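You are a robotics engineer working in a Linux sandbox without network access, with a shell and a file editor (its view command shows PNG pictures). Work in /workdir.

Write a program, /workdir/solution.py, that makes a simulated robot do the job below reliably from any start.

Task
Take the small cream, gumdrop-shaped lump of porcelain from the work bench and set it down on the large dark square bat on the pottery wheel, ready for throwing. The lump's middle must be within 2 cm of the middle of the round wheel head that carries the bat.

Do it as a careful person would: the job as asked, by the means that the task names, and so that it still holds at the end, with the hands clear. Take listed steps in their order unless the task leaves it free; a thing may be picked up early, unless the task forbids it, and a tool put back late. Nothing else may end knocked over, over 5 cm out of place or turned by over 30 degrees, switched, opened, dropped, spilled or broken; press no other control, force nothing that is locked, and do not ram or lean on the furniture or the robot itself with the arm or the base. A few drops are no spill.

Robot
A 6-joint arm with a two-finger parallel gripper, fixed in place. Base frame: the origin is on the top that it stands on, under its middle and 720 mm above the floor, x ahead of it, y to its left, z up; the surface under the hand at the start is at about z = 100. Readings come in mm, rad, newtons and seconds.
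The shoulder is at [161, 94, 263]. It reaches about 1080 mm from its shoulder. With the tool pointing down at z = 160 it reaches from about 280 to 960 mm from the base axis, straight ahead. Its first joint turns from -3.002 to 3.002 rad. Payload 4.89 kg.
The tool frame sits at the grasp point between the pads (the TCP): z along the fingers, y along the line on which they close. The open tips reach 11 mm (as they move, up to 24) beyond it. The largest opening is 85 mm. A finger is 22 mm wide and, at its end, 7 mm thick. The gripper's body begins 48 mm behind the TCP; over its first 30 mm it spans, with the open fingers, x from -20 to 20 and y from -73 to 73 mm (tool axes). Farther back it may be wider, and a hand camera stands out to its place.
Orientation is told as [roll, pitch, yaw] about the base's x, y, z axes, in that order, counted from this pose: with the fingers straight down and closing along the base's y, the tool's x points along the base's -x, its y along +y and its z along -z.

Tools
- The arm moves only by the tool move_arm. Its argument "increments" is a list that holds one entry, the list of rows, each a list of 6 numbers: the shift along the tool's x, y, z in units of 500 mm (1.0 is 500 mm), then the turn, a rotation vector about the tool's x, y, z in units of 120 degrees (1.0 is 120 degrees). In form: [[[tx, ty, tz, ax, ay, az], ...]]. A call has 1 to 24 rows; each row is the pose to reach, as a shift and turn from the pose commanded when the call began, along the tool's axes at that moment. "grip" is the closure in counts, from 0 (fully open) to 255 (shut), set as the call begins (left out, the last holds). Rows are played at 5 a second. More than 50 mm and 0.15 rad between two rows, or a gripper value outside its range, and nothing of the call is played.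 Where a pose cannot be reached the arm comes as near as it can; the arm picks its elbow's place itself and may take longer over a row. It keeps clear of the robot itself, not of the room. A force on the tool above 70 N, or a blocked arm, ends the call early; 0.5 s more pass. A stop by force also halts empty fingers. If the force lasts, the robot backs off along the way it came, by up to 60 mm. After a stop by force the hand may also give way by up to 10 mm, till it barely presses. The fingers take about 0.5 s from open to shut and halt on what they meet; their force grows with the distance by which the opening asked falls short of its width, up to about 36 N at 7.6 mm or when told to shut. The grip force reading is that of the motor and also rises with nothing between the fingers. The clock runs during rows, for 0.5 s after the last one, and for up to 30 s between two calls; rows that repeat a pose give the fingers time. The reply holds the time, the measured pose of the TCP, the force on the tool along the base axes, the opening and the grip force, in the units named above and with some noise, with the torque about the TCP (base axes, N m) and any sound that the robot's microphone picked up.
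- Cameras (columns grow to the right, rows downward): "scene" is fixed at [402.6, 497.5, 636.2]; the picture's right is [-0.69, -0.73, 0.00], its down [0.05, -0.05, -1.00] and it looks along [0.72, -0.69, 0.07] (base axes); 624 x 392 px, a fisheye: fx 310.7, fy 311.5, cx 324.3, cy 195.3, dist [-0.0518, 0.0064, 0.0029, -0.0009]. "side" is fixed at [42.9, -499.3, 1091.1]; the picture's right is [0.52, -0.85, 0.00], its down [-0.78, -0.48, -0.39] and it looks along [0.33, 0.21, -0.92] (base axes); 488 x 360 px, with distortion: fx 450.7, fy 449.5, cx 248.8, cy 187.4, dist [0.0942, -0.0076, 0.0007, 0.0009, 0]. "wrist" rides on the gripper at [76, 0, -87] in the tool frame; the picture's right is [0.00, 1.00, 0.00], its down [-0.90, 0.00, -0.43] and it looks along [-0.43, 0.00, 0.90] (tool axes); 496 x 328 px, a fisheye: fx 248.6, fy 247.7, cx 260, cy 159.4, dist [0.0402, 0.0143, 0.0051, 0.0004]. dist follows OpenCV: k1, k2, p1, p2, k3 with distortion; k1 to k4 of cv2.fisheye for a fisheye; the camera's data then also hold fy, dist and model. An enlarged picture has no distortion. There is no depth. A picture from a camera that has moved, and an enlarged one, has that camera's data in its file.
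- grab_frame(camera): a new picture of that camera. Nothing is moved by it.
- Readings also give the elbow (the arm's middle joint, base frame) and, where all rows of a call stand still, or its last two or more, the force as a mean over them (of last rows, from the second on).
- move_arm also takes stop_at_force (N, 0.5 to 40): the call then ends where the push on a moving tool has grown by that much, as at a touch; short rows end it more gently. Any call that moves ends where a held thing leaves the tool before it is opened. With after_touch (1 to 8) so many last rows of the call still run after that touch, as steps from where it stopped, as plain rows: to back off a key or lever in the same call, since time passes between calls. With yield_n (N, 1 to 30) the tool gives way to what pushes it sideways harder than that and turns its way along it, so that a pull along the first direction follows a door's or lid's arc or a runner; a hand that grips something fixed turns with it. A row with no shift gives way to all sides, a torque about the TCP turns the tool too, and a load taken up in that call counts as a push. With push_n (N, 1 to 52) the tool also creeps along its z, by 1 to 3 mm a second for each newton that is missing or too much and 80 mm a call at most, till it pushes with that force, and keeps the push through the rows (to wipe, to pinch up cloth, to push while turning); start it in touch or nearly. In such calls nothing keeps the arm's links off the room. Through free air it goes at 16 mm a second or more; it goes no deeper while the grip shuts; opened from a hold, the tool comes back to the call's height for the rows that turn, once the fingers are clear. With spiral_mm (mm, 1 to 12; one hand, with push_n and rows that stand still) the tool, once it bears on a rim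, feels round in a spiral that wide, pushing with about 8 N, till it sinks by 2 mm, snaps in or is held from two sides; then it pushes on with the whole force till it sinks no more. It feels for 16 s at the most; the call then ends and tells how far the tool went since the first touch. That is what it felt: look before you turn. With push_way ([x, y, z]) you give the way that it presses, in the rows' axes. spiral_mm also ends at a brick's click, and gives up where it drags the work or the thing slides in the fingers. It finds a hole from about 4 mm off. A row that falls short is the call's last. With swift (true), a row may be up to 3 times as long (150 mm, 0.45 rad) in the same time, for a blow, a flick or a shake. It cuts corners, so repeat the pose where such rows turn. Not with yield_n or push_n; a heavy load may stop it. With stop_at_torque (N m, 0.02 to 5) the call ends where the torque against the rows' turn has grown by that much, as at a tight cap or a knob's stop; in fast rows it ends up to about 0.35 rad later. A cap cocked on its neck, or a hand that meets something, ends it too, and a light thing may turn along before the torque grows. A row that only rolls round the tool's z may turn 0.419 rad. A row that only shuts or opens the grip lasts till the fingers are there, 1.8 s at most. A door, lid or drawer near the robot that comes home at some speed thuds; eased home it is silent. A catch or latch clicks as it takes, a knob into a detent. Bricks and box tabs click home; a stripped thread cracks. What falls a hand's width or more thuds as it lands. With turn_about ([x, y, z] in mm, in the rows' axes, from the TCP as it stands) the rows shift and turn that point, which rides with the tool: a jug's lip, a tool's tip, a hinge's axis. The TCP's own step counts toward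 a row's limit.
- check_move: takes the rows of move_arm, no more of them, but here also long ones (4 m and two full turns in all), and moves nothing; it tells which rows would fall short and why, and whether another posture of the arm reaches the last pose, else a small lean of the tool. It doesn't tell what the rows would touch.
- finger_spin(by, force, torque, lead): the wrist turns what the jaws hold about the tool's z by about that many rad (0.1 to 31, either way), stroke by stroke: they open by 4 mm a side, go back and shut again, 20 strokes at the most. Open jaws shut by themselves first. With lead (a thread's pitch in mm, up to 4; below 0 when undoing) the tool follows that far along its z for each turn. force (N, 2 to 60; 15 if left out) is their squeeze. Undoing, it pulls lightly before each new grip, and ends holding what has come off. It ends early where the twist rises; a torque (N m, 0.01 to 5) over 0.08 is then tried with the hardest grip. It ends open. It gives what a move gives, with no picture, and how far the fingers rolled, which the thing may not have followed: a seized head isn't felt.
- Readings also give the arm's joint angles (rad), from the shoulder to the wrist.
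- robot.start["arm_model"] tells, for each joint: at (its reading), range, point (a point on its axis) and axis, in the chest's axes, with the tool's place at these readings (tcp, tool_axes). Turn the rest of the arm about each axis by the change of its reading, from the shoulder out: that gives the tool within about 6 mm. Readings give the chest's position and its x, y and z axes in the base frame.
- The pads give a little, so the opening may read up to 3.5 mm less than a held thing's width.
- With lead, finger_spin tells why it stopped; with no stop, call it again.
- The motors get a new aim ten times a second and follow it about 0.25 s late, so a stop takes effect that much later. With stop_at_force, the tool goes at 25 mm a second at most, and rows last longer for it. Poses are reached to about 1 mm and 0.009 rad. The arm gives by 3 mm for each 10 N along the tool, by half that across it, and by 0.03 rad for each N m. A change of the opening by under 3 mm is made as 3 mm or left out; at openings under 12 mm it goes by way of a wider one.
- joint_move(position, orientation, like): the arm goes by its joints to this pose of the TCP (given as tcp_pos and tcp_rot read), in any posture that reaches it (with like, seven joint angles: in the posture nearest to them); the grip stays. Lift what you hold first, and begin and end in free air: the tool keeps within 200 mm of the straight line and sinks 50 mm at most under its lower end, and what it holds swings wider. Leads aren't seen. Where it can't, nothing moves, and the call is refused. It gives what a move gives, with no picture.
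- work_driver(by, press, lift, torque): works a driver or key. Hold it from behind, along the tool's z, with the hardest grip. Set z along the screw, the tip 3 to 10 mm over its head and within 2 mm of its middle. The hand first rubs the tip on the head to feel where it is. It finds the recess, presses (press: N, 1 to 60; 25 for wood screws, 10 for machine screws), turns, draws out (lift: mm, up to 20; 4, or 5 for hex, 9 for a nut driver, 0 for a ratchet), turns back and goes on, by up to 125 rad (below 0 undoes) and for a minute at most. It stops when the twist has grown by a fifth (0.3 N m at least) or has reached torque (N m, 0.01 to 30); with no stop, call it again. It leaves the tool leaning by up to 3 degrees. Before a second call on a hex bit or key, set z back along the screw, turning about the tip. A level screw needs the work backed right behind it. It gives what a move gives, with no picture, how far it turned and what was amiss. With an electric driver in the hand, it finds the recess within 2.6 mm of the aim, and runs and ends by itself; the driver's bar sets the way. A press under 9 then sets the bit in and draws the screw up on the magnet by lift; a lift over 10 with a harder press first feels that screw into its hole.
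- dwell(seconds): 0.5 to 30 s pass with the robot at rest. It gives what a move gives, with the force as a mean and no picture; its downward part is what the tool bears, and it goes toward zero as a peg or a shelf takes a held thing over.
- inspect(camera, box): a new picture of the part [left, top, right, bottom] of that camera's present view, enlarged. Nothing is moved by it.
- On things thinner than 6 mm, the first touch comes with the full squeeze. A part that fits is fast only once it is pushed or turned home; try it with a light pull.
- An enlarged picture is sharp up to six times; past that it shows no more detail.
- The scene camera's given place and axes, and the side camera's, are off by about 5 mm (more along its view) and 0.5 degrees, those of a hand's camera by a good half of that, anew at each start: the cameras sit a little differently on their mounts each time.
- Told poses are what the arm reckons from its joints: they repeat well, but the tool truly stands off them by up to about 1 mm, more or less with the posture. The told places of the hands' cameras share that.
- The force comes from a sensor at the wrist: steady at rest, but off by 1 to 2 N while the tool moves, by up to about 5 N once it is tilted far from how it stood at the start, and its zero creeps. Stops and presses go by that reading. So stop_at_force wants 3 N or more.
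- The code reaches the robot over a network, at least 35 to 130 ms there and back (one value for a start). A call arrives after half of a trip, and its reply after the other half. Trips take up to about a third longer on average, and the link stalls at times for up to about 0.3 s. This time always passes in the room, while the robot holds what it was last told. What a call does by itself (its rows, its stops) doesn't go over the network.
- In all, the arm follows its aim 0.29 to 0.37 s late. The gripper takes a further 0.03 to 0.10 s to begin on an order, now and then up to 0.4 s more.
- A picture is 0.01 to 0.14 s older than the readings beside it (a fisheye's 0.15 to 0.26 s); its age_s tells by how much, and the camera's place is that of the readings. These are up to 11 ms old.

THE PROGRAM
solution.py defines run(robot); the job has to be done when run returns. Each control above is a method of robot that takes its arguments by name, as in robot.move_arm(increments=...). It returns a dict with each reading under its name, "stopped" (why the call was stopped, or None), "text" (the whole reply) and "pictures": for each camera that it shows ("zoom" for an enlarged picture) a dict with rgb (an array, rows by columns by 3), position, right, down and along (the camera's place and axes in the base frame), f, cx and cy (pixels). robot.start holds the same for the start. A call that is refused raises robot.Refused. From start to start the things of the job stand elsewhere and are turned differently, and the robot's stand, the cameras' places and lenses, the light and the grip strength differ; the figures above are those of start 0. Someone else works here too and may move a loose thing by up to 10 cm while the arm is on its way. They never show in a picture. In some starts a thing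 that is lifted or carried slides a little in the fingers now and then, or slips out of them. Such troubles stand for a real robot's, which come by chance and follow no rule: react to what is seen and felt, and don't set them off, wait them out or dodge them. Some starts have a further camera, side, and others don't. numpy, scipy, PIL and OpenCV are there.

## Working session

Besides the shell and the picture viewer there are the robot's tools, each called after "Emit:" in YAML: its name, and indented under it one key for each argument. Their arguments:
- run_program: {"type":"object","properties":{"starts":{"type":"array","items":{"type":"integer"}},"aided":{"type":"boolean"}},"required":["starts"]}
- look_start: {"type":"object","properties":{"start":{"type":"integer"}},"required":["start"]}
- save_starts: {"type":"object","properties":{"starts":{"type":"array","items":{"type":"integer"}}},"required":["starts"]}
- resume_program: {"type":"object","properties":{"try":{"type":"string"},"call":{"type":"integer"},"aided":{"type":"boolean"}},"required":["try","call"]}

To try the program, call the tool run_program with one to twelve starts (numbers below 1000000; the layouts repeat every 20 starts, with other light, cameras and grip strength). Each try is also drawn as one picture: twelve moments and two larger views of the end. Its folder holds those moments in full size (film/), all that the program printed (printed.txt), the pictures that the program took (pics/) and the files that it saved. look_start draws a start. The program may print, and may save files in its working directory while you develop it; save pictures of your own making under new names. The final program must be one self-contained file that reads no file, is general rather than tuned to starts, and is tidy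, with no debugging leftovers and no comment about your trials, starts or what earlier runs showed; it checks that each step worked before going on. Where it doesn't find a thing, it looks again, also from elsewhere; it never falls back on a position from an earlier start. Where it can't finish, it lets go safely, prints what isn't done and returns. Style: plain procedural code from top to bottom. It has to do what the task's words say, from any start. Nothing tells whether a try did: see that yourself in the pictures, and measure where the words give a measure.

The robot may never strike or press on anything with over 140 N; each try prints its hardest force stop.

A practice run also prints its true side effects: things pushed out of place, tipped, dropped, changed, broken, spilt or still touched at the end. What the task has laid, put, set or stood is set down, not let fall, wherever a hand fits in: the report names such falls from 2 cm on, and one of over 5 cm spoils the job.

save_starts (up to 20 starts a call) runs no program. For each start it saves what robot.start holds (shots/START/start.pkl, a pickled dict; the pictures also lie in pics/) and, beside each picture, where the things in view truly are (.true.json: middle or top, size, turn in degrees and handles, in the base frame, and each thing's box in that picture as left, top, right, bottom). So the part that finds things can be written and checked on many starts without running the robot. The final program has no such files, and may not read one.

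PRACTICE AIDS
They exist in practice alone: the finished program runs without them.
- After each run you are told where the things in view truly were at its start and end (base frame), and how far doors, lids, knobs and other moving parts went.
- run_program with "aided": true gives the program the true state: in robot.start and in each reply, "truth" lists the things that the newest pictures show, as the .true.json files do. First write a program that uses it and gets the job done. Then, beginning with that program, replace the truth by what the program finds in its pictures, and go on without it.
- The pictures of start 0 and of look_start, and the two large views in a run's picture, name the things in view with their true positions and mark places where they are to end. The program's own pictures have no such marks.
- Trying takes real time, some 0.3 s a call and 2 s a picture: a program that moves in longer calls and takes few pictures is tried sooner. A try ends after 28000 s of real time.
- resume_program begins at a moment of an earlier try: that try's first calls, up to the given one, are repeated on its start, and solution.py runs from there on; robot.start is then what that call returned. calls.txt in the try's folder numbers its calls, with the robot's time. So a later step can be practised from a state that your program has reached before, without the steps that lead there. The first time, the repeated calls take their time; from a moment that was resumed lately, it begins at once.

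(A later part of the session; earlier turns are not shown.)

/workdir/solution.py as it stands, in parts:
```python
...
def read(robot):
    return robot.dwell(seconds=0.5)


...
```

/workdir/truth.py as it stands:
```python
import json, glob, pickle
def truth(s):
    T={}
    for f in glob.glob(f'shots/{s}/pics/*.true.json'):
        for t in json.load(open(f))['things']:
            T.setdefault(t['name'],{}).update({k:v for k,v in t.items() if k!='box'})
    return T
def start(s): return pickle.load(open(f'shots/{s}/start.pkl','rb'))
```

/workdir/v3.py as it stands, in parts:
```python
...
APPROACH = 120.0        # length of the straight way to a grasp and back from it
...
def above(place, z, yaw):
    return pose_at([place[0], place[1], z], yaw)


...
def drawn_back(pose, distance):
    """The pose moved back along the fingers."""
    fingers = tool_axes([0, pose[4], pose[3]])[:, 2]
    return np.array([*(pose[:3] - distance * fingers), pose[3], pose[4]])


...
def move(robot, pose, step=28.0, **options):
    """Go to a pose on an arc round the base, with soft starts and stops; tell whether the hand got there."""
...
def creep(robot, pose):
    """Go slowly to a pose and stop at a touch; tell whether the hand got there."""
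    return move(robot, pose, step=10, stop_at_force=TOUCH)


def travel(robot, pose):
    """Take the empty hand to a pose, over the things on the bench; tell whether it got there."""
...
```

```bash
cd /workdir && cat v3.py
```

```text
"""Take the porcelain lump from the bench and set it on the middle of the pottery wheel.

Lengths are in mm and angles in rad, in the base frame; the bench top is at z = 0.
A pose of the hand is [x, y, z, yaw, lean], and at lean 0 the fingers point straight down.
"""
import math

import cv2
import numpy as np
from scipy.ndimage import gaussian_filter1d, map_coordinates, median_filter
from scipy.spatial.transform import Rotation

# The lump as a solid of revolution: (height over its foot, radius).
LUMP_PROFILE = np.array([[0.5, 26], [4, 33], [10, 38], [17, 39.8], [25, 38.5],
                         [35, 36], [45, 32], [55, 27], [65, 20], [72.5, 10]])
LUMP_MIDDLE = 30.0      # height of its middle over its foot
LYING_TILT = 1.93       # angle of its axis from the vertical when it lies on its side
BAT_SIDE = 190.0
BAT_THICKNESS = 9.0
HEAD_RADIUS = 178.0

CLEAR_Z = 380.0         # the empty hand crosses the bench no lower than this
HOVER = 180.0           # height over the lump from which it is measured
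APPROACH = 120.0        # length of the straight way to a grasp and back from it
LEANING_REACH = 550.0   # distance from the base at which the hand can lean far both ways
SQUEEZE = 16.0          # N, holds the soft lump without squashing it
TOUCH = 5.0             # N, ends a careful move
MAX_TWIST = 2.5         # the hand's yaw from the arm's bearing stays within the last joint's range
AGREEMENT = 28.0        # two views of the same thing differ by less than this
CENTRED = 10.0          # the lump counts as centred within this of the wheel's middle
MAX_ROWS = 24
ATTEMPTS = 10

LEVELS = range(50, 250, 8)
UP = np.array([0.0, 0.0, 1.0])
ANGLES = np.linspace(0, 2 * np.pi, 60, endpoint=False)
SPOKES = np.c_[np.cos(ANGLES), np.sin(ANGLES)]
LEVEL_SPOKES = np.c_[SPOKES, np.zeros(len(SPOKES))]
RESTING_AXES = np.vstack([UP, np.sin(LYING_TILT) * LEVEL_SPOKES + np.cos(LYING_TILT) * UP])


# ---------------------------------------------------------------- geometry

def unit(vectors):
    return vectors / np.linalg.norm(vectors, axis=-1, keepdims=True)


def wrap(angle):
    return (angle + np.pi) % (2 * np.pi) - np.pi


def bearing(vector):
    return np.arctan2(vector[1], vector[0])


def heading(yaw):
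    return np.array([np.cos(yaw), np.sin(yaw), 0.0])


def level_distance(a, b):
    return np.hypot(a[0] - b[0], a[1] - b[1])


def fit_circle(points):
    x, y, rest = np.linalg.lstsq(np.c_[2 * points, np.ones(len(points))], (points ** 2).sum(axis=1), rcond=None)[0]
    return np.array([x, y]), np.sqrt(rest + x * x + y * y)


def within_reach(place):
    return 250 < np.hypot(place[0], place[1]) < 1000 and abs(bearing(place)) < 1.6 and -80 < place[2] < 270


def camera_model(pic):
    matrix = np.array([[pic["f"], 0, pic["cx"]], [0, pic.get("fy", pic["f"]), pic["cy"]], [0, 0, 1]], float)
    lens = cv2.fisheye if pic.get("model") == "fisheye" else cv2
    axes = np.array([pic["right"], pic["down"], pic["along"]], float)
    return lens, matrix, np.array(pic.get("dist", np.zeros(5)), float), axes


def rays(pic, pixels):
    """Directions in which the given pixels look."""
    lens, matrix, dist, axes = camera_model(pic)
    flat = lens.undistortPoints(np.asarray(pixels, float).reshape(-1, 1, 2), matrix, dist)[:, 0]
    return unit(np.c_[flat, np.ones(len(flat))] @ axes)


def project(pic, points):
    """Pixels at which the given points appear."""
    lens, matrix, dist, axes = camera_model(pic)
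    local = ((points - pic["position"]) @ axes.T).reshape(-1, 1, 3)
    pixels = lens.projectPoints(local, np.zeros(3), np.zeros(3), matrix, dist)[0]
    return pixels.reshape(*points.shape[:-1], 2)


# ---------------------------------------------------------------- outlines

def brightness(pic):
    return cv2.GaussianBlur(pic["rgb"][..., :2].mean(axis=2).astype(np.float32), (0, 0), 0.8)


def colours(pic):
    """The picture in Lab with the hues stressed, which sets the lump off from ground as light as itself."""
    lab = cv2.cvtColor(pic["rgb"].astype(np.float32) / 255, cv2.COLOR_RGB2Lab)
    return cv2.GaussianBlur(lab * np.float32([1, 2, 2]), (0, 0), 1.0)


def sample(image, pixels):
    """The image's values at the given pixels, interpolated."""
    if image.ndim == 3:
        return np.stack([sample(image[..., k], pixels) for k in range(3)], axis=-1)
    return map_coordinates(image, [pixels[..., 1], pixels[..., 0]], float, order=1, mode="nearest")


def slopes(profiles):
    return gaussian_filter1d(profiles, 1.5, axis=1, order=1, mode="nearest")


def convex_patches(masks, least_width):
    """Hulls of the convex patches that lie wholly inside any of the masks."""
    brush = cv2.getStructuringElement(cv2.MORPH_ELLIPSE, (least_width, least_width))
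    hulls = []
    for mask in masks:
        mask = cv2.morphologyEx(mask.astype(np.uint8), cv2.MORPH_OPEN, brush)
        for contour in cv2.findContours(mask, cv2.RETR_LIST, cv2.CHAIN_APPROX_SIMPLE)[0]:
            area = -cv2.contourArea(contour, oriented=True)  # negative for a hole
            if area < 100:
                continue
            x, y, width, height = cv2.boundingRect(contour)
            margin = min(x, y, mask.shape[1] - x - width, mask.shape[0] - y - height)
            hull = cv2.convexHull(contour)
            if margin > 0 and area > 0.9 * cv2.contourArea(hull):
                hulls.append(hull[:, 0].astype(np.float32))
    return hulls


def snap_outline(lab, hull):
    """The colour edge near a hull, as its middle pixel and spokes from there."""
    moments = cv2.moments(hull)
    middle = np.array([moments["m10"], moments["m01"]]) / moments["m00"]
    normals = (np.roll(hull, -1, axis=0) - hull)[:, ::-1] * [1, -1]
    radii = 1 / (SPOKES @ normals.T / ((hull - middle) * normals).sum(axis=1)).max(axis=1)
    for band, smoothing in ((0.15, 11), (0.04, 3)):
        offsets = np.linspace(-1, 1, 41) * (band * radii.mean() + 1.5)
        profiles = sample(lab, middle + (radii[:, None] + offsets)[..., None] * SPOKES[:, None])
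        steepest = np.linalg.norm(slopes(profiles), axis=2).argmax(axis=1)
        radii = median_filter(radii + offsets[steepest], smoothing, mode="wrap")
    return middle, radii[:, None] * SPOKES


# ---------------------------------------------------------------- seeing the wheel

def head_rim(pic, image, bat):
    """The bright disc round a supposed bat: the share of its rim that shows, its middle and its radius."""
    steps = np.linspace(0.72, 1.15, 60) * BAT_SIDE
    profiles = sample(image, project(pic, bat + steps[:, None] * LEVEL_SPOKES[:, None]))
    edge = steps[slopes(profiles).argmin(axis=1), None] * SPOKES
    quarter = len(edge) // 4
    on_circles = []
    for i in range(len(edge)):
        middle, radius = fit_circle(edge[[i, i - quarter, i - 2 * quarter]])
        on_circles.append(np.abs(np.linalg.norm(edge - middle, axis=1) - radius) < 3)
    on_rim = max(on_circles, key=np.sum)
    middle, radius = fit_circle(edge[on_rim])
    return on_rim.mean(), bat + np.append(middle, 0), radius


def see_wheel(pic):
    """The middle of a bright disc that carries a dark level square, or None."""
    image = brightness(pic)
    best, best_share = None, 0.5
    for hull in convex_patches([image < level for level in LEVELS], 3):
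        edge = rays(pic, hull)
        if edge[:, 2].max() > -0.3:
            continue
        from_above = (1000 * edge[:, :2] / -edge[:, 2:]).astype(np.float32)
        middle, size, _ = cv2.minAreaRect(from_above)
        if cv2.contourArea(from_above) < 0.85 * max(size) ** 2:
            continue
        bat = pic["position"] + np.append(middle, -1000) * BAT_SIDE / np.mean(size)
        on_bat = np.median(sample(image, project(pic, bat + 0.42 * BAT_SIDE * LEVEL_SPOKES)))
        on_head = np.percentile(sample(image, project(pic, bat + 0.8 * BAT_SIDE * LEVEL_SPOKES)), 25)
        if on_bat > 0.8 * on_head:
            continue
        share, middle, radius = head_rim(pic, image, bat)
        place = pic["position"] + (middle - pic["position"]) * HEAD_RADIUS / radius
        if share > best_share and within_reach(place):
            best, best_share = place, share
    return best


# ---------------------------------------------------------------- seeing the lump

def lump_extents(axes, ways):
    """How far the lump reaches from its middle, for each of its axes (rows) in each way (columns)."""
    along = (axes @ ways.T)[..., None]
    across = np.sqrt(np.clip(1 - along ** 2, 0, 1))
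    return (along * (LUMP_PROFILE[:, 0] - LUMP_MIDDLE) + across * LUMP_PROFILE[:, 1]).max(axis=-1)


def fit_lump(pic, outline):
    """The place and axis at which the lump best touches the planes through the camera and an outline."""
    edge = rays(pic, outline)
    sight = unit(edge.mean(axis=0))
    across = unit(np.cross(sight, pic["right"]))
    ways = SPOKES @ np.array([across, np.cross(sight, across)])
    spread = (ways @ (edge / (edge @ sight)[:, None]).T).max(axis=1)
    normals = unit(ways - spread[:, None] * sight)
    extents = lump_extents(RESTING_AXES, normals)
    offsets = -extents @ np.linalg.pinv(normals).T
    misfits = np.std(offsets @ normals.T + extents, axis=1)
    best = misfits.argmin() if misfits.min() < 0.7 * misfits[0] else 0
    return {"place": pic["position"] + offsets[best], "axis": RESTING_AXES[best],
            "upright": best == 0, "misfit": misfits[best]}


def stands_out(edges, outline):
    """Whether an outline is convex and runs along a real edge."""
    outline = outline.astype(np.float32)
    convex = cv2.contourArea(outline) > 0.975 * cv2.contourArea(cv2.convexHull(outline))
    return convex and np.percentile(sample(edges, outline), 25) > 3.5


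def looks_like_clay(pic, middle, spokes):
    """Whether an outline holds something light, cream and without the dark inside of a vessel."""
    rings = sample(pic["rgb"], middle + np.linspace(0.85, 0.1, 16)[:, None, None] * spokes)
    red, green, blue = rings.mean(axis=(0, 1))
    shades = rings[..., 1]
    hollowness = np.mean(np.maximum.accumulate(shades) - shades) / green
    return green > 100 and green > 0.7 * red and 0.45 < blue / red < 0.97 and hollowness < 0.12


def see_lumps(pic):
    """Sightings of things with the lump's look and outline, the best fitting first."""
    image, lab = brightness(pic), colours(pic)
    edges = np.linalg.norm(np.dstack(np.gradient(lab, axis=(0, 1))), axis=2)
    bright = convex_patches([image > level for level in LEVELS], 3)
    sallow = convex_patches([lab[..., 2] / 4 - lab[..., 1] > level for level in range(0, 20)], 13)
    smooth = convex_patches([edges < level for level in np.geomspace(1, 6, 12)], 13)
    sightings = []
    for hull in bright + sallow + smooth:
        size = cv2.minAreaRect(hull)[1]
        if min(size) < 0.6 * max(size):
            continue
        middle, spokes = snap_outline(lab, hull)
        if stands_out(edges, middle + spokes) and looks_like_clay(pic, middle, spokes):
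            sighting = fit_lump(pic, middle + spokes)
            if sighting["misfit"] < 1.6 and within_reach(sighting["place"]):
                sightings.append(sighting)
    distinct = []
    for sighting in sorted(sightings, key=lambda sighting: sighting["misfit"]):
        if all(level_distance(sighting["place"], other["place"]) > 50 for other in distinct):
            distinct.append(sighting)
    return distinct


# ---------------------------------------------------------------- moving

def tool_axes(roll_pitch_yaw):
    return Rotation.from_euler("xyz", roll_pitch_yaw).as_matrix() @ np.diag([-1.0, 1.0, -1.0])


def pose_at(place, yaw, lean=0.0):
    """The pose at a place with the nearest yaw that the wrist allows."""
    twist = np.clip(wrap(yaw - bearing(place)), -MAX_TWIST, MAX_TWIST)
    return np.array([*place, bearing(place) + twist, lean])


def above(place, z, yaw):
    return pose_at([place[0], place[1], z], yaw)


def at_height(pose, z):
    return np.array([pose[0], pose[1], z, pose[3], pose[4]])


def drawn_back(pose, distance):
    """The pose moved back along the fingers."""
    fingers = tool_axes([0, pose[4], pose[3]])[:, 2]
    return np.array([*(pose[:3] - distance * fingers), pose[3], pose[4]])


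def polar(pose):
    """A pose as bearing, distance and height from the base, the hand's twist from that bearing, and its lean."""
    return np.array([bearing(pose), np.hypot(pose[0], pose[1]), pose[2], wrap(pose[3] - bearing(pose)), pose[4]])


def read(robot):
    return robot.dwell(seconds=0.5)


def pose_of(state):
    return np.array([*state["tcp_pos"], state["tcp_rot"][2], state["tcp_rot"][1]])


def move(robot, pose, step=28.0, **options):
    """Go to a pose on an arc round the base, with soft starts and stops; tell whether the hand got there."""
    state = read(robot)
    start = polar(pose_of(state))
    change = polar(pose) - start
    length = np.linalg.norm([change[0] * max(start[1], start[1] + change[1]), change[1], change[2]])
    count = int(max(length / step, np.hypot(change[0] + change[3], change[4]) / 0.085)) + 1
    calls = math.ceil(count / MAX_ROWS)
    ease = 0.5 - 0.5 * np.cos(np.linspace(0, np.pi, math.ceil(count / calls) + 1)[1:])
    for call in range(calls):
        here, axes = np.array(state["tcp_pos"]), tool_axes(state["tcp_rot"])
        rows = []
        for share in (call + ease) / calls:
            angle, distance, height, twist, lean = start + share * change
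            shift = axes.T @ (distance * heading(angle) + height * UP - here)
            turn = Rotation.from_matrix(axes.T @ tool_axes([0, lean, angle + twist])).as_rotvec()
            rows.append([*(shift / 500).tolist(), *(turn / np.radians(120)).tolist()])
        try:
            state = robot.move_arm(increments=[rows], **options)
        except robot.Refused:
            break
        if state["stopped"]:
            break
    return np.linalg.norm(state["tcp_pos"] - pose[:3]) < 10


def creep(robot, pose):
    """Go slowly to a pose and stop at a touch; tell whether the hand got there."""
    return move(robot, pose, step=10, stop_at_force=TOUCH)


def travel(robot, pose):
    """Take the empty hand to a pose, over the things on the bench; tell whether it got there."""
    here = pose_of(read(robot))
    height = max(here[2], pose[2])
    if level_distance(here, pose) > 40:
        height = max(pose[2], CLEAR_Z)
        if here[2] < CLEAR_Z - 10 and not move(robot, above(here, CLEAR_Z, here[3])):
            return False
    if not move(robot, at_height(pose, height)):
        return False
    if height - pose[2] < 3 or creep(robot, pose):
        return True
    move(robot, at_height(pose, height))
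    return False


def set_grip(robot, closure):
    return robot.move_arm(increments=[[[0.0] * 6] * 2], grip=int(closure))


def picture(robot, camera="wrist"):
    read(robot)  # pictures lag, so the hand rests first
    return robot.grab_frame(camera=camera)["pictures"][camera]


# ---------------------------------------------------------------- finding things

def search_pictures(robot):
    """Pictures from every camera, then from the hand as it turns on the spot and as it goes round the base."""
    here = pose_of(read(robot))
    for camera in ("wrist", "side", "scene"):
        if camera in robot.start["pictures"]:
            yield picture(robot, camera)
    lookouts = [above(here, max(here[2], CLEAR_Z), bearing(here) + twist) for twist in (2.4, 0.8, -0.8, -2.4)]
    for angle in sorted(np.linspace(-1.35, 1.35, 7), key=lambda angle: abs(angle - bearing(here))):
        lookouts += [pose_at(500 * heading(angle) + 550 * UP, angle, lean) for lean in (0.0, -0.45)]
    for lookout in lookouts:
        travel(robot, lookout)
        yield picture(robot)


def measure_wheel(robot, guess):
    """The middle of the wheel head as seen from above it, or None where it isn't confirmed.

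    Views follow each other with the hand turned opposite ways, so that the camera's mounting error cancels.
    """
    last = None
    for twist in np.radians([-90, 90, 135, -45, -135, 45]):
        yaw = bearing(guess) + twist
        travel(robot, pose_at(guess - 70 * heading(bearing(guess)) - 60 * heading(yaw) + 280 * UP, yaw))
        place = see_wheel(picture(robot))
        if place is None:
            continue
        if last is not None and np.linalg.norm(place - last) < AGREEMENT:
            return (place + last) / 2
        guess = last = place
    return None


def find_wheel(robot):
    for pic in search_pictures(robot):
        guess = see_wheel(pic)
        wheel = None if guess is None else measure_wheel(robot, guess)
        if wheel is not None:
            return wheel
    return None


def lump_near(robot, expected):
    """The best sighting of the lump near a place in a new picture from the hand, or None."""
    sightings = see_lumps(picture(robot))
    return next((lump for lump in sightings if level_distance(lump["place"], expected) < 160), None)


def measure_lump(robot, guess):
    """The lump as seen from close above it, or None where it isn't confirmed.

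    The hand comes down from its clear height only once two opposite views agree on the lump's place.
    """
    height = CLEAR_Z
    for twist in np.radians([90, -90, 135, -135, 90]):
        views = []
        for yaw in bearing(guess) + twist + np.array([0, np.pi]):
            travel(robot, above(guess, height, yaw))
            views.append(lump_near(robot, guess))
        places = [view["place"] for view in views if view is not None]
        if not places:
            return None
        if len(places) < 2 or np.linalg.norm(places[0] - places[1]) > AGREEMENT:
            guess, height = places[-1], CLEAR_Z
            continue
        place = np.mean(places, axis=0)
        if level_distance(place, guess) < 30 and height < place[2] + HOVER + 30:
            return dict(min(views, key=lambda view: view["misfit"]), place=place)
        guess, height = place, min(place[2] + HOVER, CLEAR_Z)
    return None


def find_lump(robot):
    for pic in search_pictures(robot):
        for sighting in see_lumps(pic):
            lump = measure_lump(robot, sighting["place"])
            if lump is not None:
                return lump
    return None


# ---------------------------------------------------------------- handling the lump

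def plan(lump, goal, home, repeats):
    """The poses at which to grasp the lump and to set it down next.

    A standing lump goes to the goal. One that has fallen on its side is first laid at home, the free part
    of the bench that it came from, with its top towards the base; there the hand leans over to stand it up.
    """
    place, axis = lump["place"].copy(), lump["axis"]
    height_on_bench = lump_extents(axis[None], -UP[None])[0, 0]
    if abs(place[2] - height_on_bench) < 20:
        place[2] = height_on_bench
    if lump["upright"]:
        yaw = bearing(goal - place) + (0.0, 0.6, -0.6)[repeats % 3]  # the camera faces away from the wheel
        return pose_at(place, yaw), pose_at(goal, yaw)
    yaw = bearing(-axis)
    widest = place + 8 * heading(yaw)
    turn = wrap(bearing(home) - yaw)
    if level_distance(place, home) < 50 and abs(turn) < 0.35:
        return pose_at(widest, yaw, -0.7), pose_at(place, yaw, 0.85)
    if abs(wrap(yaw - bearing(widest))) > MAX_TWIST:
        yaw += np.pi
    return pose_at(widest, yaw), above(home, height_on_bench, yaw + turn)


def hold(robot):
    """Close a slack grip in small steps until it is firm; tell whether the lump is in it."""
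    state = read(robot)
    if state["grip_force"] >= 0.7 * SQUEEZE:
        return True
    closure = (88 - state["grip_width"]) * 255 / 85
    while state["grip_force"] < SQUEEZE and closure < 120:
        closure += 10
        state = set_grip(robot, closure)
    return state["grip_force"] >= SQUEEZE


def pick_up(robot, grasp, expected):
    """Take hold of the lump, unless a last look shows that it is no longer where it is expected."""
    if not (travel(robot, drawn_back(grasp, APPROACH)) and creep(robot, drawn_back(grasp, 35))):
        return False
    if expected is not None:
        lump = lump_near(robot, expected)
        if lump is None or level_distance(lump["place"], expected) > 10:
            return False
    return creep(robot, grasp) and hold(robot)


def lower_until_borne(robot, rest):
    """Lower the lump until what is under it has taken over its weight; tell whether it is still in the hand."""
    hanging = read(robot)["mean force"][2]
    lowest = at_height(rest, rest[2] - 30)
    move(robot, lowest, step=3, stop_at_force=TOUCH)
    for _ in range(60):
        state = read(robot)
        here = pose_of(state)
        if state["mean force"][2] > hanging + 3 or here[2] < lowest[2] + 2:
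            break
        move(robot, at_height(here, here[2] - 1.5))
    return state["grip_force"] > 0.25 * SQUEEZE


def carry(robot, grasp, rest):
    """Carry the lump to its place, or back where the way is barred; tell whether it was lowered at its place."""
    height = max(grasp[2], rest[2]) + 100
    for pose in (at_height(grasp, height), at_height(rest, height)):
        arrived = move(robot, pose, step=20)
        if not hold(robot):
            return False
        if not arrived:
            move(robot, at_height(grasp, read(robot)["tcp_pos"][2]), step=20)
            lower_until_borne(robot, grasp)
            return False
    return lower_until_borne(robot, rest)


def let_go(robot):
    """Open the hand and draw it clear."""
    move(robot, drawn_back(pose_of(set_grip(robot, 0)), APPROACH))


# ---------------------------------------------------------------- the job

def run(robot):
    set_grip(robot, 0)
    wheel = find_wheel(robot)
    if wheel is None:
        print("Not done: the wheel was not found, so the lump was left on the bench.")
        return
    goal = wheel + (BAT_THICKNESS + LUMP_MIDDLE) * UP

    earlier = []
    set_down = False
    while True:
        lump = find_lump(robot)
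        if lump is None:
            print("Not done: the lump was not found, on the bat or elsewhere.")
            return
        off_middle = level_distance(lump["place"], goal)
        if set_down and lump["upright"] and off_middle < CENTRED:
            print(f"Done: the lump stands on the bat, {off_middle:.0f} mm from the wheel's middle.")
            return
        if len(earlier) == ATTEMPTS:
            print(f"Not done: the lump could not be stood on the wheel's middle; it is {off_middle:.0f} mm away.")
            return

        # Where the lump is found at the same place again, that place is trusted and the grasp is varied.
        repeats = sum(level_distance(lump["place"], place) < 5 for place in earlier)
        earlier.append(lump["place"])
        home = LEANING_REACH * heading(bearing(earlier[0]))
        grasp, rest = plan(lump, goal, home, repeats)
        set_down = pick_up(robot, grasp, None if repeats else lump["place"]) and carry(robot, grasp, rest)
        let_go(robot)
```

```bash
cd /workdir && cat mkinject.py && cat harness.py && ls runs | tail -20
```

```text
import sys, json
from truth import start
import numpy as np
scen=eval(sys.argv[1])
table={tuple(np.round(start(s)['tcp_pos'],1).tolist()):v for s,v in scen.items()}
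inj='''

SCEN = %r
def inject(spy):
    global move, pick_up, lump_near
    key = min(SCEN, key=lambda k: np.linalg.norm(np.array(k) - spy.start["tcp_pos"]))
    sc = dict(SCEN[key]); print("scenario", sc, file=_log)
    if sc.get("noside"):
        spy.start["pictures"] = {k: v for k, v in spy.start["pictures"].items() if k != "side"}
    real_move, real_near, real_pick = move, lump_near, pick_up
    count = {"carry": 0, "look": 0, "busy": False}
    def faulty_move(robot, pose, step=30.0, **o):
        if step == 20 and not count["busy"]:
            count["carry"] += 1
            if "drop" in sc and count["carry"] == sc["drop"][0]:
                a = polar(pose_of(read(robot))); p = a + sc["drop"][1] * (polar(pose) - a)
                real_move(robot, np.array([*(p[1] * heading(p[0]) + p[2] * UP), p[0] + p[3], p[4]]), step=20)
                print("  *** DROP at", NOW["s"]["tcp_pos"], file=_log)
                set_grip(robot, 0); robot.dwell(seconds=1.0); set_grip(robot, 55)
                return False
        return real_move(robot, pose, step, **o)
    def displace(robot, place):
        count["busy"] = True
        back = pose_of(read(robot)); real_move(robot, at_height(back, max(back[2], 210)))
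        l = measure_lump(robot, place); p = np.array([*l["place"][:2], 29.5]); b = bearing(p)
        if "lay" in sc:
            g = pose_at(p, b, 0.75); real_pick(robot, g, None); carry(robot, g, pose_at(p + 8 * UP, b, -0.7)); let_go(robot)
            l = measure_lump(robot, place); p = np.array([*l["place"][:2], 34.0]); y = bearing(-l["axis"])
            g = pose_at(p + 8 * heading(y), y); rest = pose_at(p + [*sc["shift"], 0], y + sc["lay"])
        else:
            g = pose_at(p, 0.0); rest = pose_at(p + [*sc["shift"], 0], 0.0)
        real_pick(robot, g, None); carry(robot, g, rest); let_go(robot)
        travel(robot, at_height(back, max(back[2], 210))); creep(robot, back)
        print("  *** MOVED by", sc["shift"], file=_log)
        count["busy"] = False
    def faulty_near(robot, expected):
        if not count["busy"]:
            count["look"] += 1
            if "shift" in sc and count["look"] == sc["at"]:
                displace(robot, expected)
        return real_near(robot, expected)
    def faulty_pick(robot, grasp, expected):
        if "high" in sc: grasp = at_height(grasp, grasp[2] + sc.pop("high"))
        return real_pick(robot, grasp, expected)
    move, lump_near, pick_up = faulty_move, faulty_near, faulty_pick
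'''%table
open('solution.py','w').write(open(sys.argv[2] if len(sys.argv)>2 else 'v3.py').read()+open('harness.py').read()+inj)


# ======================= development harness (never part of the final file)
_log = open("log.txt", "a", buffering=1)
def _fmt(x):
    if isinstance(x, dict):
        if "place" in x: return "{%s %s az%.0f m%.2f}" % (_fmt(x["place"]), "U" if x["upright"] else "L", np.degrees(bearing(x["axis"])), x["misfit"])
        return "{..}"
    if isinstance(x, np.ndarray): return str(np.round(x, 2 if len(x) == 5 else 1).tolist())
    if isinstance(x, (tuple, list)): return "(" + ", ".join(_fmt(y) for y in x) + ")"
    return str(x) if x is None or isinstance(x, (bool, np.bool_, int, float, str, np.integer)) else ""
NOW = {"t": 0}
def _trace(name):
    f = globals()[name]
    def g(*a, **k):
        r = f(*a, **k)
        print("%6.1f %s(%s) -> %s" % (NOW["t"], name, ", ".join(filter(None, (_fmt(x) for x in a))), _fmt(r)), file=_log)
        return r
    globals()[name] = g
for _n in ("see_wheel", "see_lumps", "measure_wheel", "measure_lump", "plan", "hold", "pick_up", "carry"):
    _trace(_n)
_move = move
def move(robot, pose, *a, **k):
    r = _move(robot, pose, *a, **k)
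    if not r: print("       short of", _fmt(pose), "at", NOW["s"]["tcp_pos"], file=_log)
    return r
class Spy:
    def __init__(self, robot):
        self.robot, self.start, self.Refused = robot, dict(robot.start), robot.Refused
    def __getattr__(self, name):
        def call(**k):
            s = getattr(self.robot, name)(**k)
            if "tcp_pos" in s: NOW["t"], NOW["s"] = s["t"], s
            if "grip" in k: print("       grip", k["grip"], s["grip_width"], s["grip_force"], "z", s["tcp_pos"][2], s["ft_force"], file=_log)
            if s.get("stopped"): print("       STOP", s["stopped"][:70], s["tcp_pos"], s["ft_force"], s["grip_width"], s["grip_force"], file=_log)
            for t in s.get("truth", []) if name == "grab_frame" else []:
                if "lump" in t["name"]: print("       true", t["centre"], t["top_z"], file=_log)
            return s
        return call
_run = run
def run(robot):
    spy = Spy(robot)
    if "inject" in globals(): inject(spy)
    _run(spy)
013_start5
013_start6
013_start7
013_start8
014_start0
014_start1
014_start2
014_start3
014_start4
014_start5
014_start6
014_start7
014_start8
015_start0
015_start1
015_start10
015_start11
015_start20
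015_start21
015_start9
```

```bash
cd /workdir && python mkinject.py "{21:dict(shift=(-40,60),at=1,lay=2.4),3:dict(drop=(2,0.15))}" && python -c "import ast;ast.parse(open('solution.py').read())" && echo ok
```

```text
ok
```

Emit:
run_program:
  starts: [21,3]
  aided: true

```text
start 21: the program ran to its end; ended at 985 s after 590 calls; force stops 0; side effects: none; picture: runs/016_start21/film.png
truly, at the start (base frame, mm): small porcelain lump middle [191.0, -520.0, 30.0]; wheel head top [661.0, -509.0, 173.0], turned 180.0 degrees; water pail middle [408.0, -228.0, 187.0], turned -180.0 degrees; wheel speed knob middle [615.0, -222.0, 116.0], turned to 0.0 degrees (shut 0.0, open 200.0); square bat middle [661.0, -509.0, 178.0], turned -154.0 degrees; wheel head middle [661.0, -509.0, 164.0], turned to -0.0 degrees (shut 0.0, open 360.0); wheel direction switch middle [697.0, -203.0, 108.0], turned to 14.0 degrees (shut 14.0, open -14.0)
truly, at the end (base frame, mm): small porcelain lump middle [173.0, -512.0, 35.0]; wheel head top [661.0, -509.0, 173.0], turned 180.0 degrees; pottery wheel plug middle [200.0, -713.0, 70.0], turned -180.0 degrees; pottery wheel cord middle [320.0, -647.0, 8.0]; clay scale middle [-100.0, -569.0, 9.0], turned 180.0 degrees; water pail middle [408.0, -228.0, 187.0], turned -180.0 degrees; clay scale tare button middle [-155.0, -483.0, 19.0], slid to -0.0 (shut 0.0, open 2.0)
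truly, parts that move: wheel speed knob turns from 0 (shut) to 200 (open) degrees: 0 at the start, 0 to 0 on the way, 0 at the end; wheel head turns from 0 (shut) to 360 (open) degrees: -0 at the start, -0 to -0 on the way, -0 at the end; wheel direction switch turns from 14 (shut) to -14 (open) degrees: 14 at the start, 14 to 14 on the way, 14 at the end; wheel power switch turns from 14 (shut) to -14 (open) degrees: 14 at the start, 14 to 14 on the way, 14 at the end; clay scale tare button slides from 0 (shut) to 2 (open) mm: -0 at the start, -0 to -0 on the way, -0 at the end
Not done: the lump could not be stood on the wheel's middle; it is 486 mm away.

start 3: the program ran to its end; ended at 266 s after 159 calls; force stops 0; side effects: none; picture: runs/016_start3/film.png
truly, at the start (base frame, mm): small porcelain lump middle [241.0, -520.0, 30.0]; wheel head top [710.0, -509.0, 173.0], turned 180.0 degrees; water pail middle [458.0, -229.0, 187.0], turned 180.0 degrees; wheel speed knob middle [665.0, -222.0, 116.0], turned to 0.0 degrees (shut 0.0, open 200.0); square bat middle [710.0, -509.0, 178.0], turned -155.0 degrees; wheel head middle [710.0, -509.0, 164.0], turned to -0.0 degrees (shut 0.0, open 360.0); wheel direction switch middle [747.0, -203.0, 108.0], turned to 14.0 degrees (shut 14.0, open -14.0); wheel power switch middle [806.0, -188.0, 108.0], turned to 14.0 degrees (shut 14.0, open -14.0)
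truly, at the end (base frame, mm): small porcelain lump middle [711.0, -508.0, 212.0]; wheel head top [710.0, -509.0, 173.0], turned 180.0 degrees; square bat middle [710.0, -509.0, 178.0], turned -155.0 degrees; wheel head middle [710.0, -509.0, 164.0], turned to 0.0 degrees (shut 0.0, open 360.0); wheel speed knob middle [665.0, -222.0, 116.0], turned to 0.0 degrees (shut 0.0, open 200.0); wheel direction switch middle [747.0, -203.0, 108.0], turned to 14.0 degrees (shut 14.0, open -14.0); wheel power switch middle [806.0, -188.0, 108.0], turned to 14.0 degrees (shut 14.0, open -14.0); water pail middle [458.0, -229.0, 187.0], turned 180.0 degrees
truly, parts that move: wheel speed knob turns from 0 (shut) to 200 (open) degrees: 0 at the start, 0 to 0 on the way, 0 at the end; wheel head turns from 0 (shut) to 360 (open) degrees: -0 at the start, -0 to -0 on the way, 0 at the end; wheel direction switch turns from 14 (shut) to -14 (open) degrees: 14 at the start, 14 to 14 on the way, 14 at the end; wheel power switch turns from 14 (shut) to -14 (open) degrees: 14 at the start, 14 to 14 on the way, 14 at the end; clay scale tare button slides from 0 (shut) to 2 (open) mm: -0 at the start, -0 to -0 on the way, -0 at the end
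Done: the lump stands on the bat, 2 mm from the wheel's middle.
```

```bash
cd /workdir && grep -v "see_lumps\|       true\|grip " runs/016_start21/log.txt | cut -c1-230 | head -90
```

```text
scenario {'shift': (-40, 60), 'at': 1, 'lay': 2.4}
   3.1 see_wheel({..}) -> None
   4.2 see_wheel({..}) -> [658.4, -506.5, 173.4]
  14.4 see_wheel({..}) -> [661.1, -506.1, 165.1]
  26.5 see_wheel({..}) -> [659.2, -508.4, 165.5]
  26.5 measure_wheel([658.4, -506.5, 173.4]) -> [660.2, -507.3, 165.3]
  80.9 measure_lump([188.7, -519.5, 50.9]) -> {[191.1, -518.5, 29.5] U az0 m0.61}
 118.7 hold() -> True
 118.7 pick_up([191.13, -518.49, 29.5, -1.22, 0.75], None) -> True
 122.7 hold() -> True
 129.1 hold() -> True
       STOP stopped in row 14: the force on the tool changed by as much as was ask [190.8, -518.4, 40.8] [0.0, 1.9, -1.2] 72.8 16.2
       short of [191.13, -518.49, 7.5, -1.22, -0.7] at [190.8, -518.4, 40.8]
 140.5 carry([191.13, -518.49, 29.5, -1.22, 0.75], [191.13, -518.49, 37.5, -1.22, -0.7]) -> True
 193.2 measure_lump([188.7, -519.5, 50.9]) -> {[192.1, -504.1, 35.3] L az144 m0.43}
 218.4 hold() -> True
 218.4 pick_up([198.52, -508.79, 34.0, -0.63, 0.0], None) -> True
 222.1 hold() -> True
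 229.5 hold() -> True
       STOP stopped in row 13: the force on the tool changed by as much as was ask [152.5, -444.1, 38.8] [-0.7, 0.3, -2.7] 69.5 15.4
       short of [152.05, -444.08, 4.0, 1.26, 0.0] at [152.5, -444.1, 38.8]
 243.7 carry([198.52, -508.79, 34.0, -0.63, 0.0], [152.05, -444.08, 34.0, 1.26, 0.0]) -> True
  *** MOVED by (-40, 60)
 298.0 measure_lump([188.7, -519.5, 50.9]) -> {[151.1, -449.7, 33.9] L az-102 m0.51}
 298.0 plan({[151.1, -449.7, 33.9] L az-102 m0.51}, [660.2, -507.3, 204.3], [175.2, -521.4, 0.0], 0) -> ([152.77, -441.87, 35.46, -1.78, 0.0], [175.19, -521.35, 35.46, -3.75, 0.0])
 327.8 hold() -> True
 327.8 pick_up([152.77, -441.87, 35.46, -1.78, 0.0], [151.1, -449.7, 33.9]) -> True
 331.6 hold() -> True
 339.1 hold() -> True
       STOP stopped in row 13: the force on the tool changed by as much as was ask [175.2, -522.2, 38.6] [0.3, 0.6, -1.5] 69.5 14.7
       short of [175.19, -521.35, 5.46, -3.75, 0.0] at [175.2, -522.2, 38.6]
 353.4 carry([152.77, -441.87, 35.46, -1.78, 0.0], [175.19, -521.35, 35.46, -3.75, 0.0]) -> True
 412.1 measure_lump([172.8, -517.7, 33.5]) -> {[171.2, -515.4, 34.0] L az144 m0.47}
 412.1 plan({[171.2, -515.4, 34.0] L az144 m0.47}, [660.2, -507.3, 204.3], [175.2, -521.4, 0.0], 0) -> ([177.66, -520.08, 35.46, -0.63, 0.0], [175.19, -521.35, 35.46, -1.25, 0.0])
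 438.2 hold() -> True
 438.2 pick_up([177.66, -520.08, 35.46, -0.63, 0.0], [171.2, -515.4, 34.0]) -> True
 441.9 hold() -> True
 446.3 hold() -> True
       STOP stopped in row 13: the force on the tool changed by as much as was ask [175.2, -521.8, 39.2] [-0.3, 0.6, -1.2] 69.5 15.1
       short of [175.19, -521.35, 5.46, -1.25, 0.0] at [175.2, -521.8, 39.2]
 460.6 carry([177.66, -520.08, 35.46, -0.63, 0.0], [175.19, -521.35, 35.46, -1.25, 0.0]) -> True
 512.1 measure_lump([174.3, -509.4, 29.3]) -> {[174.5, -511.4, 33.7] L az108 m0.29}
 512.1 plan({[174.5, -511.4, 33.7] L az108 m0.29}, [660.2, -507.3, 204.3], [175.2, -521.4, 0.0], 0) -> ([176.92, -518.97, 35.46, -1.26, -0.7], [174.45, -511.36, 35.46, -1.26, 0.85])
       short of [153.04, -445.45, 380.0, -1.26, -0.7] at [160.6, -470.1, 380.2]
 520.6 pick_up([176.92, -518.97, 35.46, -1.26, -0.7], [174.5, -511.4, 33.7]) -> False
       short of [120.46, -439.03, 488.97, -0.66, -0.44] at [160.5, -469.9, 381.1]
 571.3 measure_lump([171.2, -512.4, 47.9]) -> {[174.4, -511.4, 33.7] L az108 m0.32}
 571.3 plan({[174.4, -511.4, 33.7] L az108 m0.32}, [660.2, -507.3, 204.3], [175.2, -521.4, 0.0], 1) -> ([176.9, -518.99, 35.46, -1.26, -0.7], [174.42, -511.38, 35.46, -1.26, 0.85])
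       short of [153.01, -445.46, 380.0, -1.26, -0.7] at [161.2, -470.0, 380.2]
 579.8 pick_up([176.9, -518.99, 35.46, -1.26, -0.7], None) -> False
       short of [120.94, -437.76, 488.31, -0.67, -0.44] at [161.3, -470.0, 380.0]
 630.4 measure_lump([171.3, -512.4, 47.2]) -> {[174.5, -511.3, 33.9] L az108 m0.31}
 630.4 plan({[174.5, -511.3, 33.9] L az108 m0.31}, [660.2, -507.3, 204.3], [175.2, -521.4, 0.0], 2) -> ([176.94, -518.9, 35.46, -1.26, -0.7], [174.47, -511.29, 35.46, -1.26, 0.85])
       short of [153.05, -445.38, 380.0, -1.26, -0.7] at [160.7, -469.7, 380.1]
 638.9 pick_up([176.94, -518.9, 35.46, -1.26, -0.7], None) -> False
       short of [120.62, -438.35, 488.67, -0.66, -0.44] at [160.8, -469.6, 380.0]
 689.4 measure_lump([171.0, -512.5, 45.7]) -> {[174.5, -511.4, 34.0] L az108 m0.31}
 689.4 plan({[174.5, -511.4, 34.0] L az108 m0.31}, [660.2, -507.3, 204.3], [175.2, -521.4, 0.0], 3) -> ([176.93, -518.99, 35.46, -1.26, -0.7], [174.45, -511.38, 35.46, -1.26, 0.85])
       short of [153.04, -445.47, 380.0, -1.26, -0.7] at [161.3, -470.0, 380.4]
 697.9 pick_up([176.93, -518.99, 35.46, -1.26, -0.7], None) -> False
       short of [121.09, -438.8, 488.97, -0.66, -0.44] at [161.3, -470.0, 380.3]
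 748.5 measure_lump([171.1, -512.4, 47.6]) -> {[174.4, -511.4, 34.0] L az108 m0.36}
 748.5 plan({[174.4, -511.4, 34.0] L az108 m0.36}, [660.2, -507.3, 204.3], [175.2, -521.4, 0.0], 4) -> ([176.9, -518.99, 35.46, -1.26, -0.7], [174.43, -511.38, 35.46, -1.26, 0.85])
       short of [153.01, -445.46, 380.0, -1.26, -0.7] at [160.6, -469.3, 380.3]
 757.0 pick_up([176.9, -518.99, 35.46, -1.26, -0.7], None) -> False
       short of [120.67, -437.52, 488.77, -0.67, -0.44] at [160.7, -469.3, 380.2]
 807.5 measure_lump([171.2, -512.4, 47.2]) -> {[174.4, -511.3, 34.1] L az108 m0.28}
 807.5 plan({[174.4, -511.3, 34.1] L az108 m0.28}, [660.2, -507.3, 204.3], [175.2, -521.4, 0.0], 5) -> ([176.89, -518.95, 35.46, -1.26, -0.7], [174.42, -511.34, 35.46, -1.26, 0.85])
       short of [153.0, -445.42, 380.0, -1.26, -0.7] at [161.1, -469.8, 380.3]
 816.0 pick_up([176.89, -518.95, 35.46, -1.26, -0.7], None) -> False
       short of [121.33, -438.24, 488.82, -0.67, -0.44] at [161.2, -469.7, 380.2]
 866.5 measure_lump([171.2, -512.5, 48.3]) -> {[174.4, -511.4, 33.9] L az108 m0.33}
 866.5 plan({[174.4, -511.4, 33.9] L az108 m0.33}, [660.2, -507.3, 204.3], [175.2, -521.4, 0.0], 6) -> ([176.87, -519.02, 35.46, -1.26, -0.7], [174.4, -511.41, 35.46, -1.26, 0.85])
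       short of [152.99, -445.5, 380.0, -1.26, -0.7] at [160.9, -469.2, 380.2]
 875.0 pick_up([176.87, -519.02, 35.46, -1.26, -0.7], None) -> False
       short of [120.98, -437.23, 488.52, -0.67, -0.44] at [161.0, -469.2, 380.0]
 925.7 measure_lump([171.3, -512.3, 49.0]) -> {[174.6, -511.4, 33.7] L az108 m0.33}
 925.7 plan({[174.6, -511.4, 33.7] L az108 m0.33}, [660.2, -507.3, 204.3], [175.2, -521.4, 0.0], 7) -> ([177.08, -519.03, 35.46, -1.26, -0.7], [174.6, -511.42, 35.46, -1.26, 0.85])
       short of [153.19, -445.51, 380.0, -1.26, -0.7] at [161.6, -469.2, 380.2]
 934.2 pick_up([177.08, -519.03, 35.46, -1.26, -0.7], None) -> False
       short of [121.35, -437.18, 488.52, -0.67, -0.44] at [161.6, -469.2, 380.1]
 984.8 measure_lump([171.2, -512.4, 47.8]) -> {[174.6, -511.4, 34.0] L az108 m0.34}
```

View /workdir/runs/016_start21/film.png

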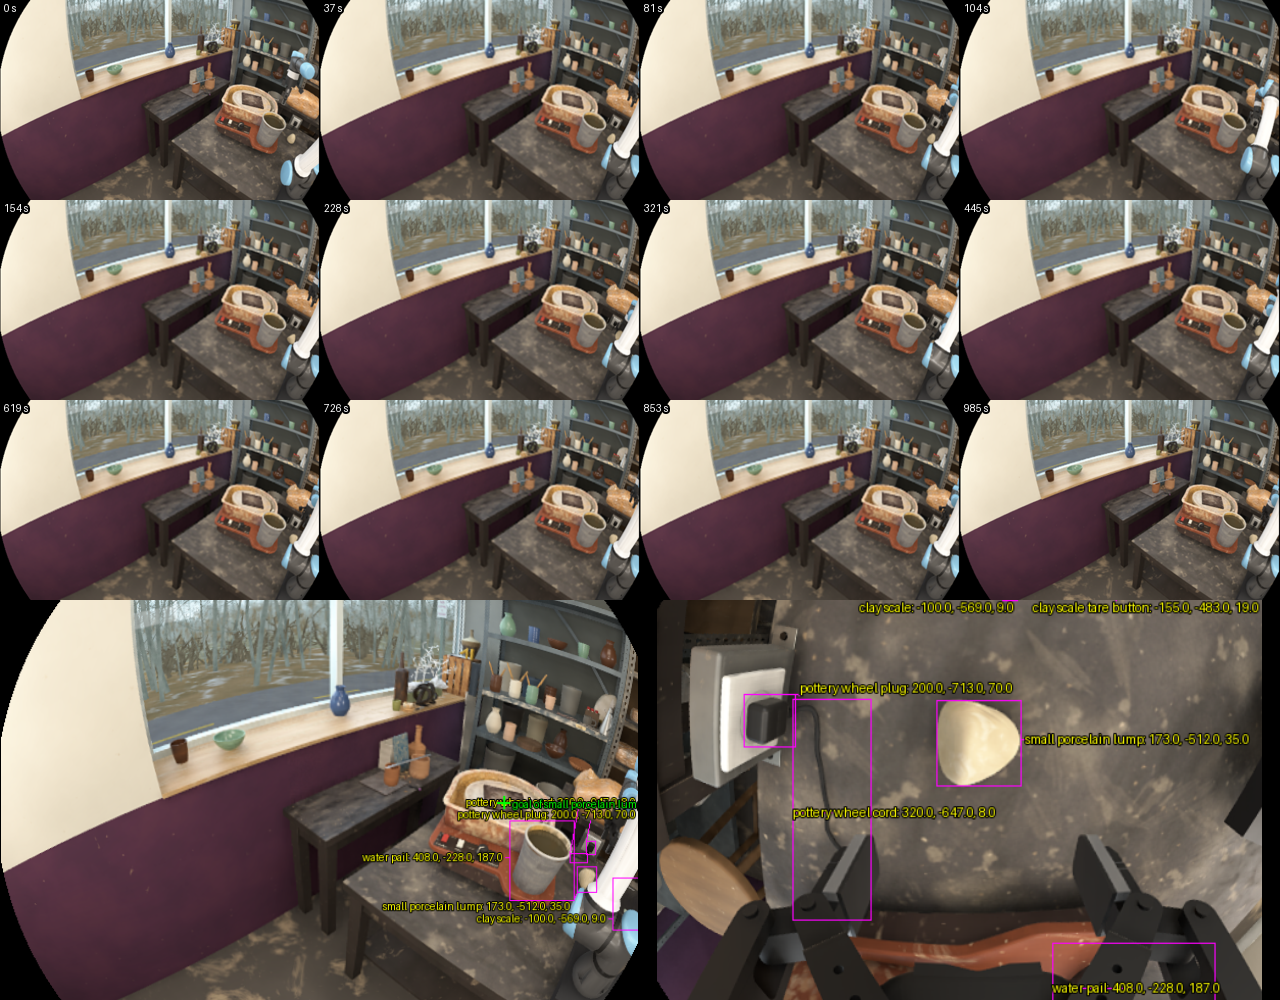

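```bash
cd /workdir && python - <<'E'
s=open('v3.py').read()
old='''    if not (travel(robot, drawn_back(grasp, APPROACH)) and creep(robot, drawn_back(grasp, 35))):
        return False
'''
new='''    if not travel(robot, above(grasp, grasp[2] + APPROACH, grasp[3])):
        return False
    if not (move(robot, drawn_back(grasp, APPROACH)) and creep(robot, drawn_back(grasp, 35))):
        return False
'''
assert old in s
open('v3.py','w').write(s.replace(old,new))
E
python mkinject.py "{21:dict(shift=(-40,60),at=1,lay=2.4),1:dict(shift=(30,50),at=1,lay=-1.5),9:dict(shift=(-50,0),at=1,lay=0.8),12:dict(drop=(2,0.15)),16:dict(drop=(2,1.0))}" && python -c "import ast;ast.parse(open('solution.py').read())" && echo ok
```

```text
ok
```

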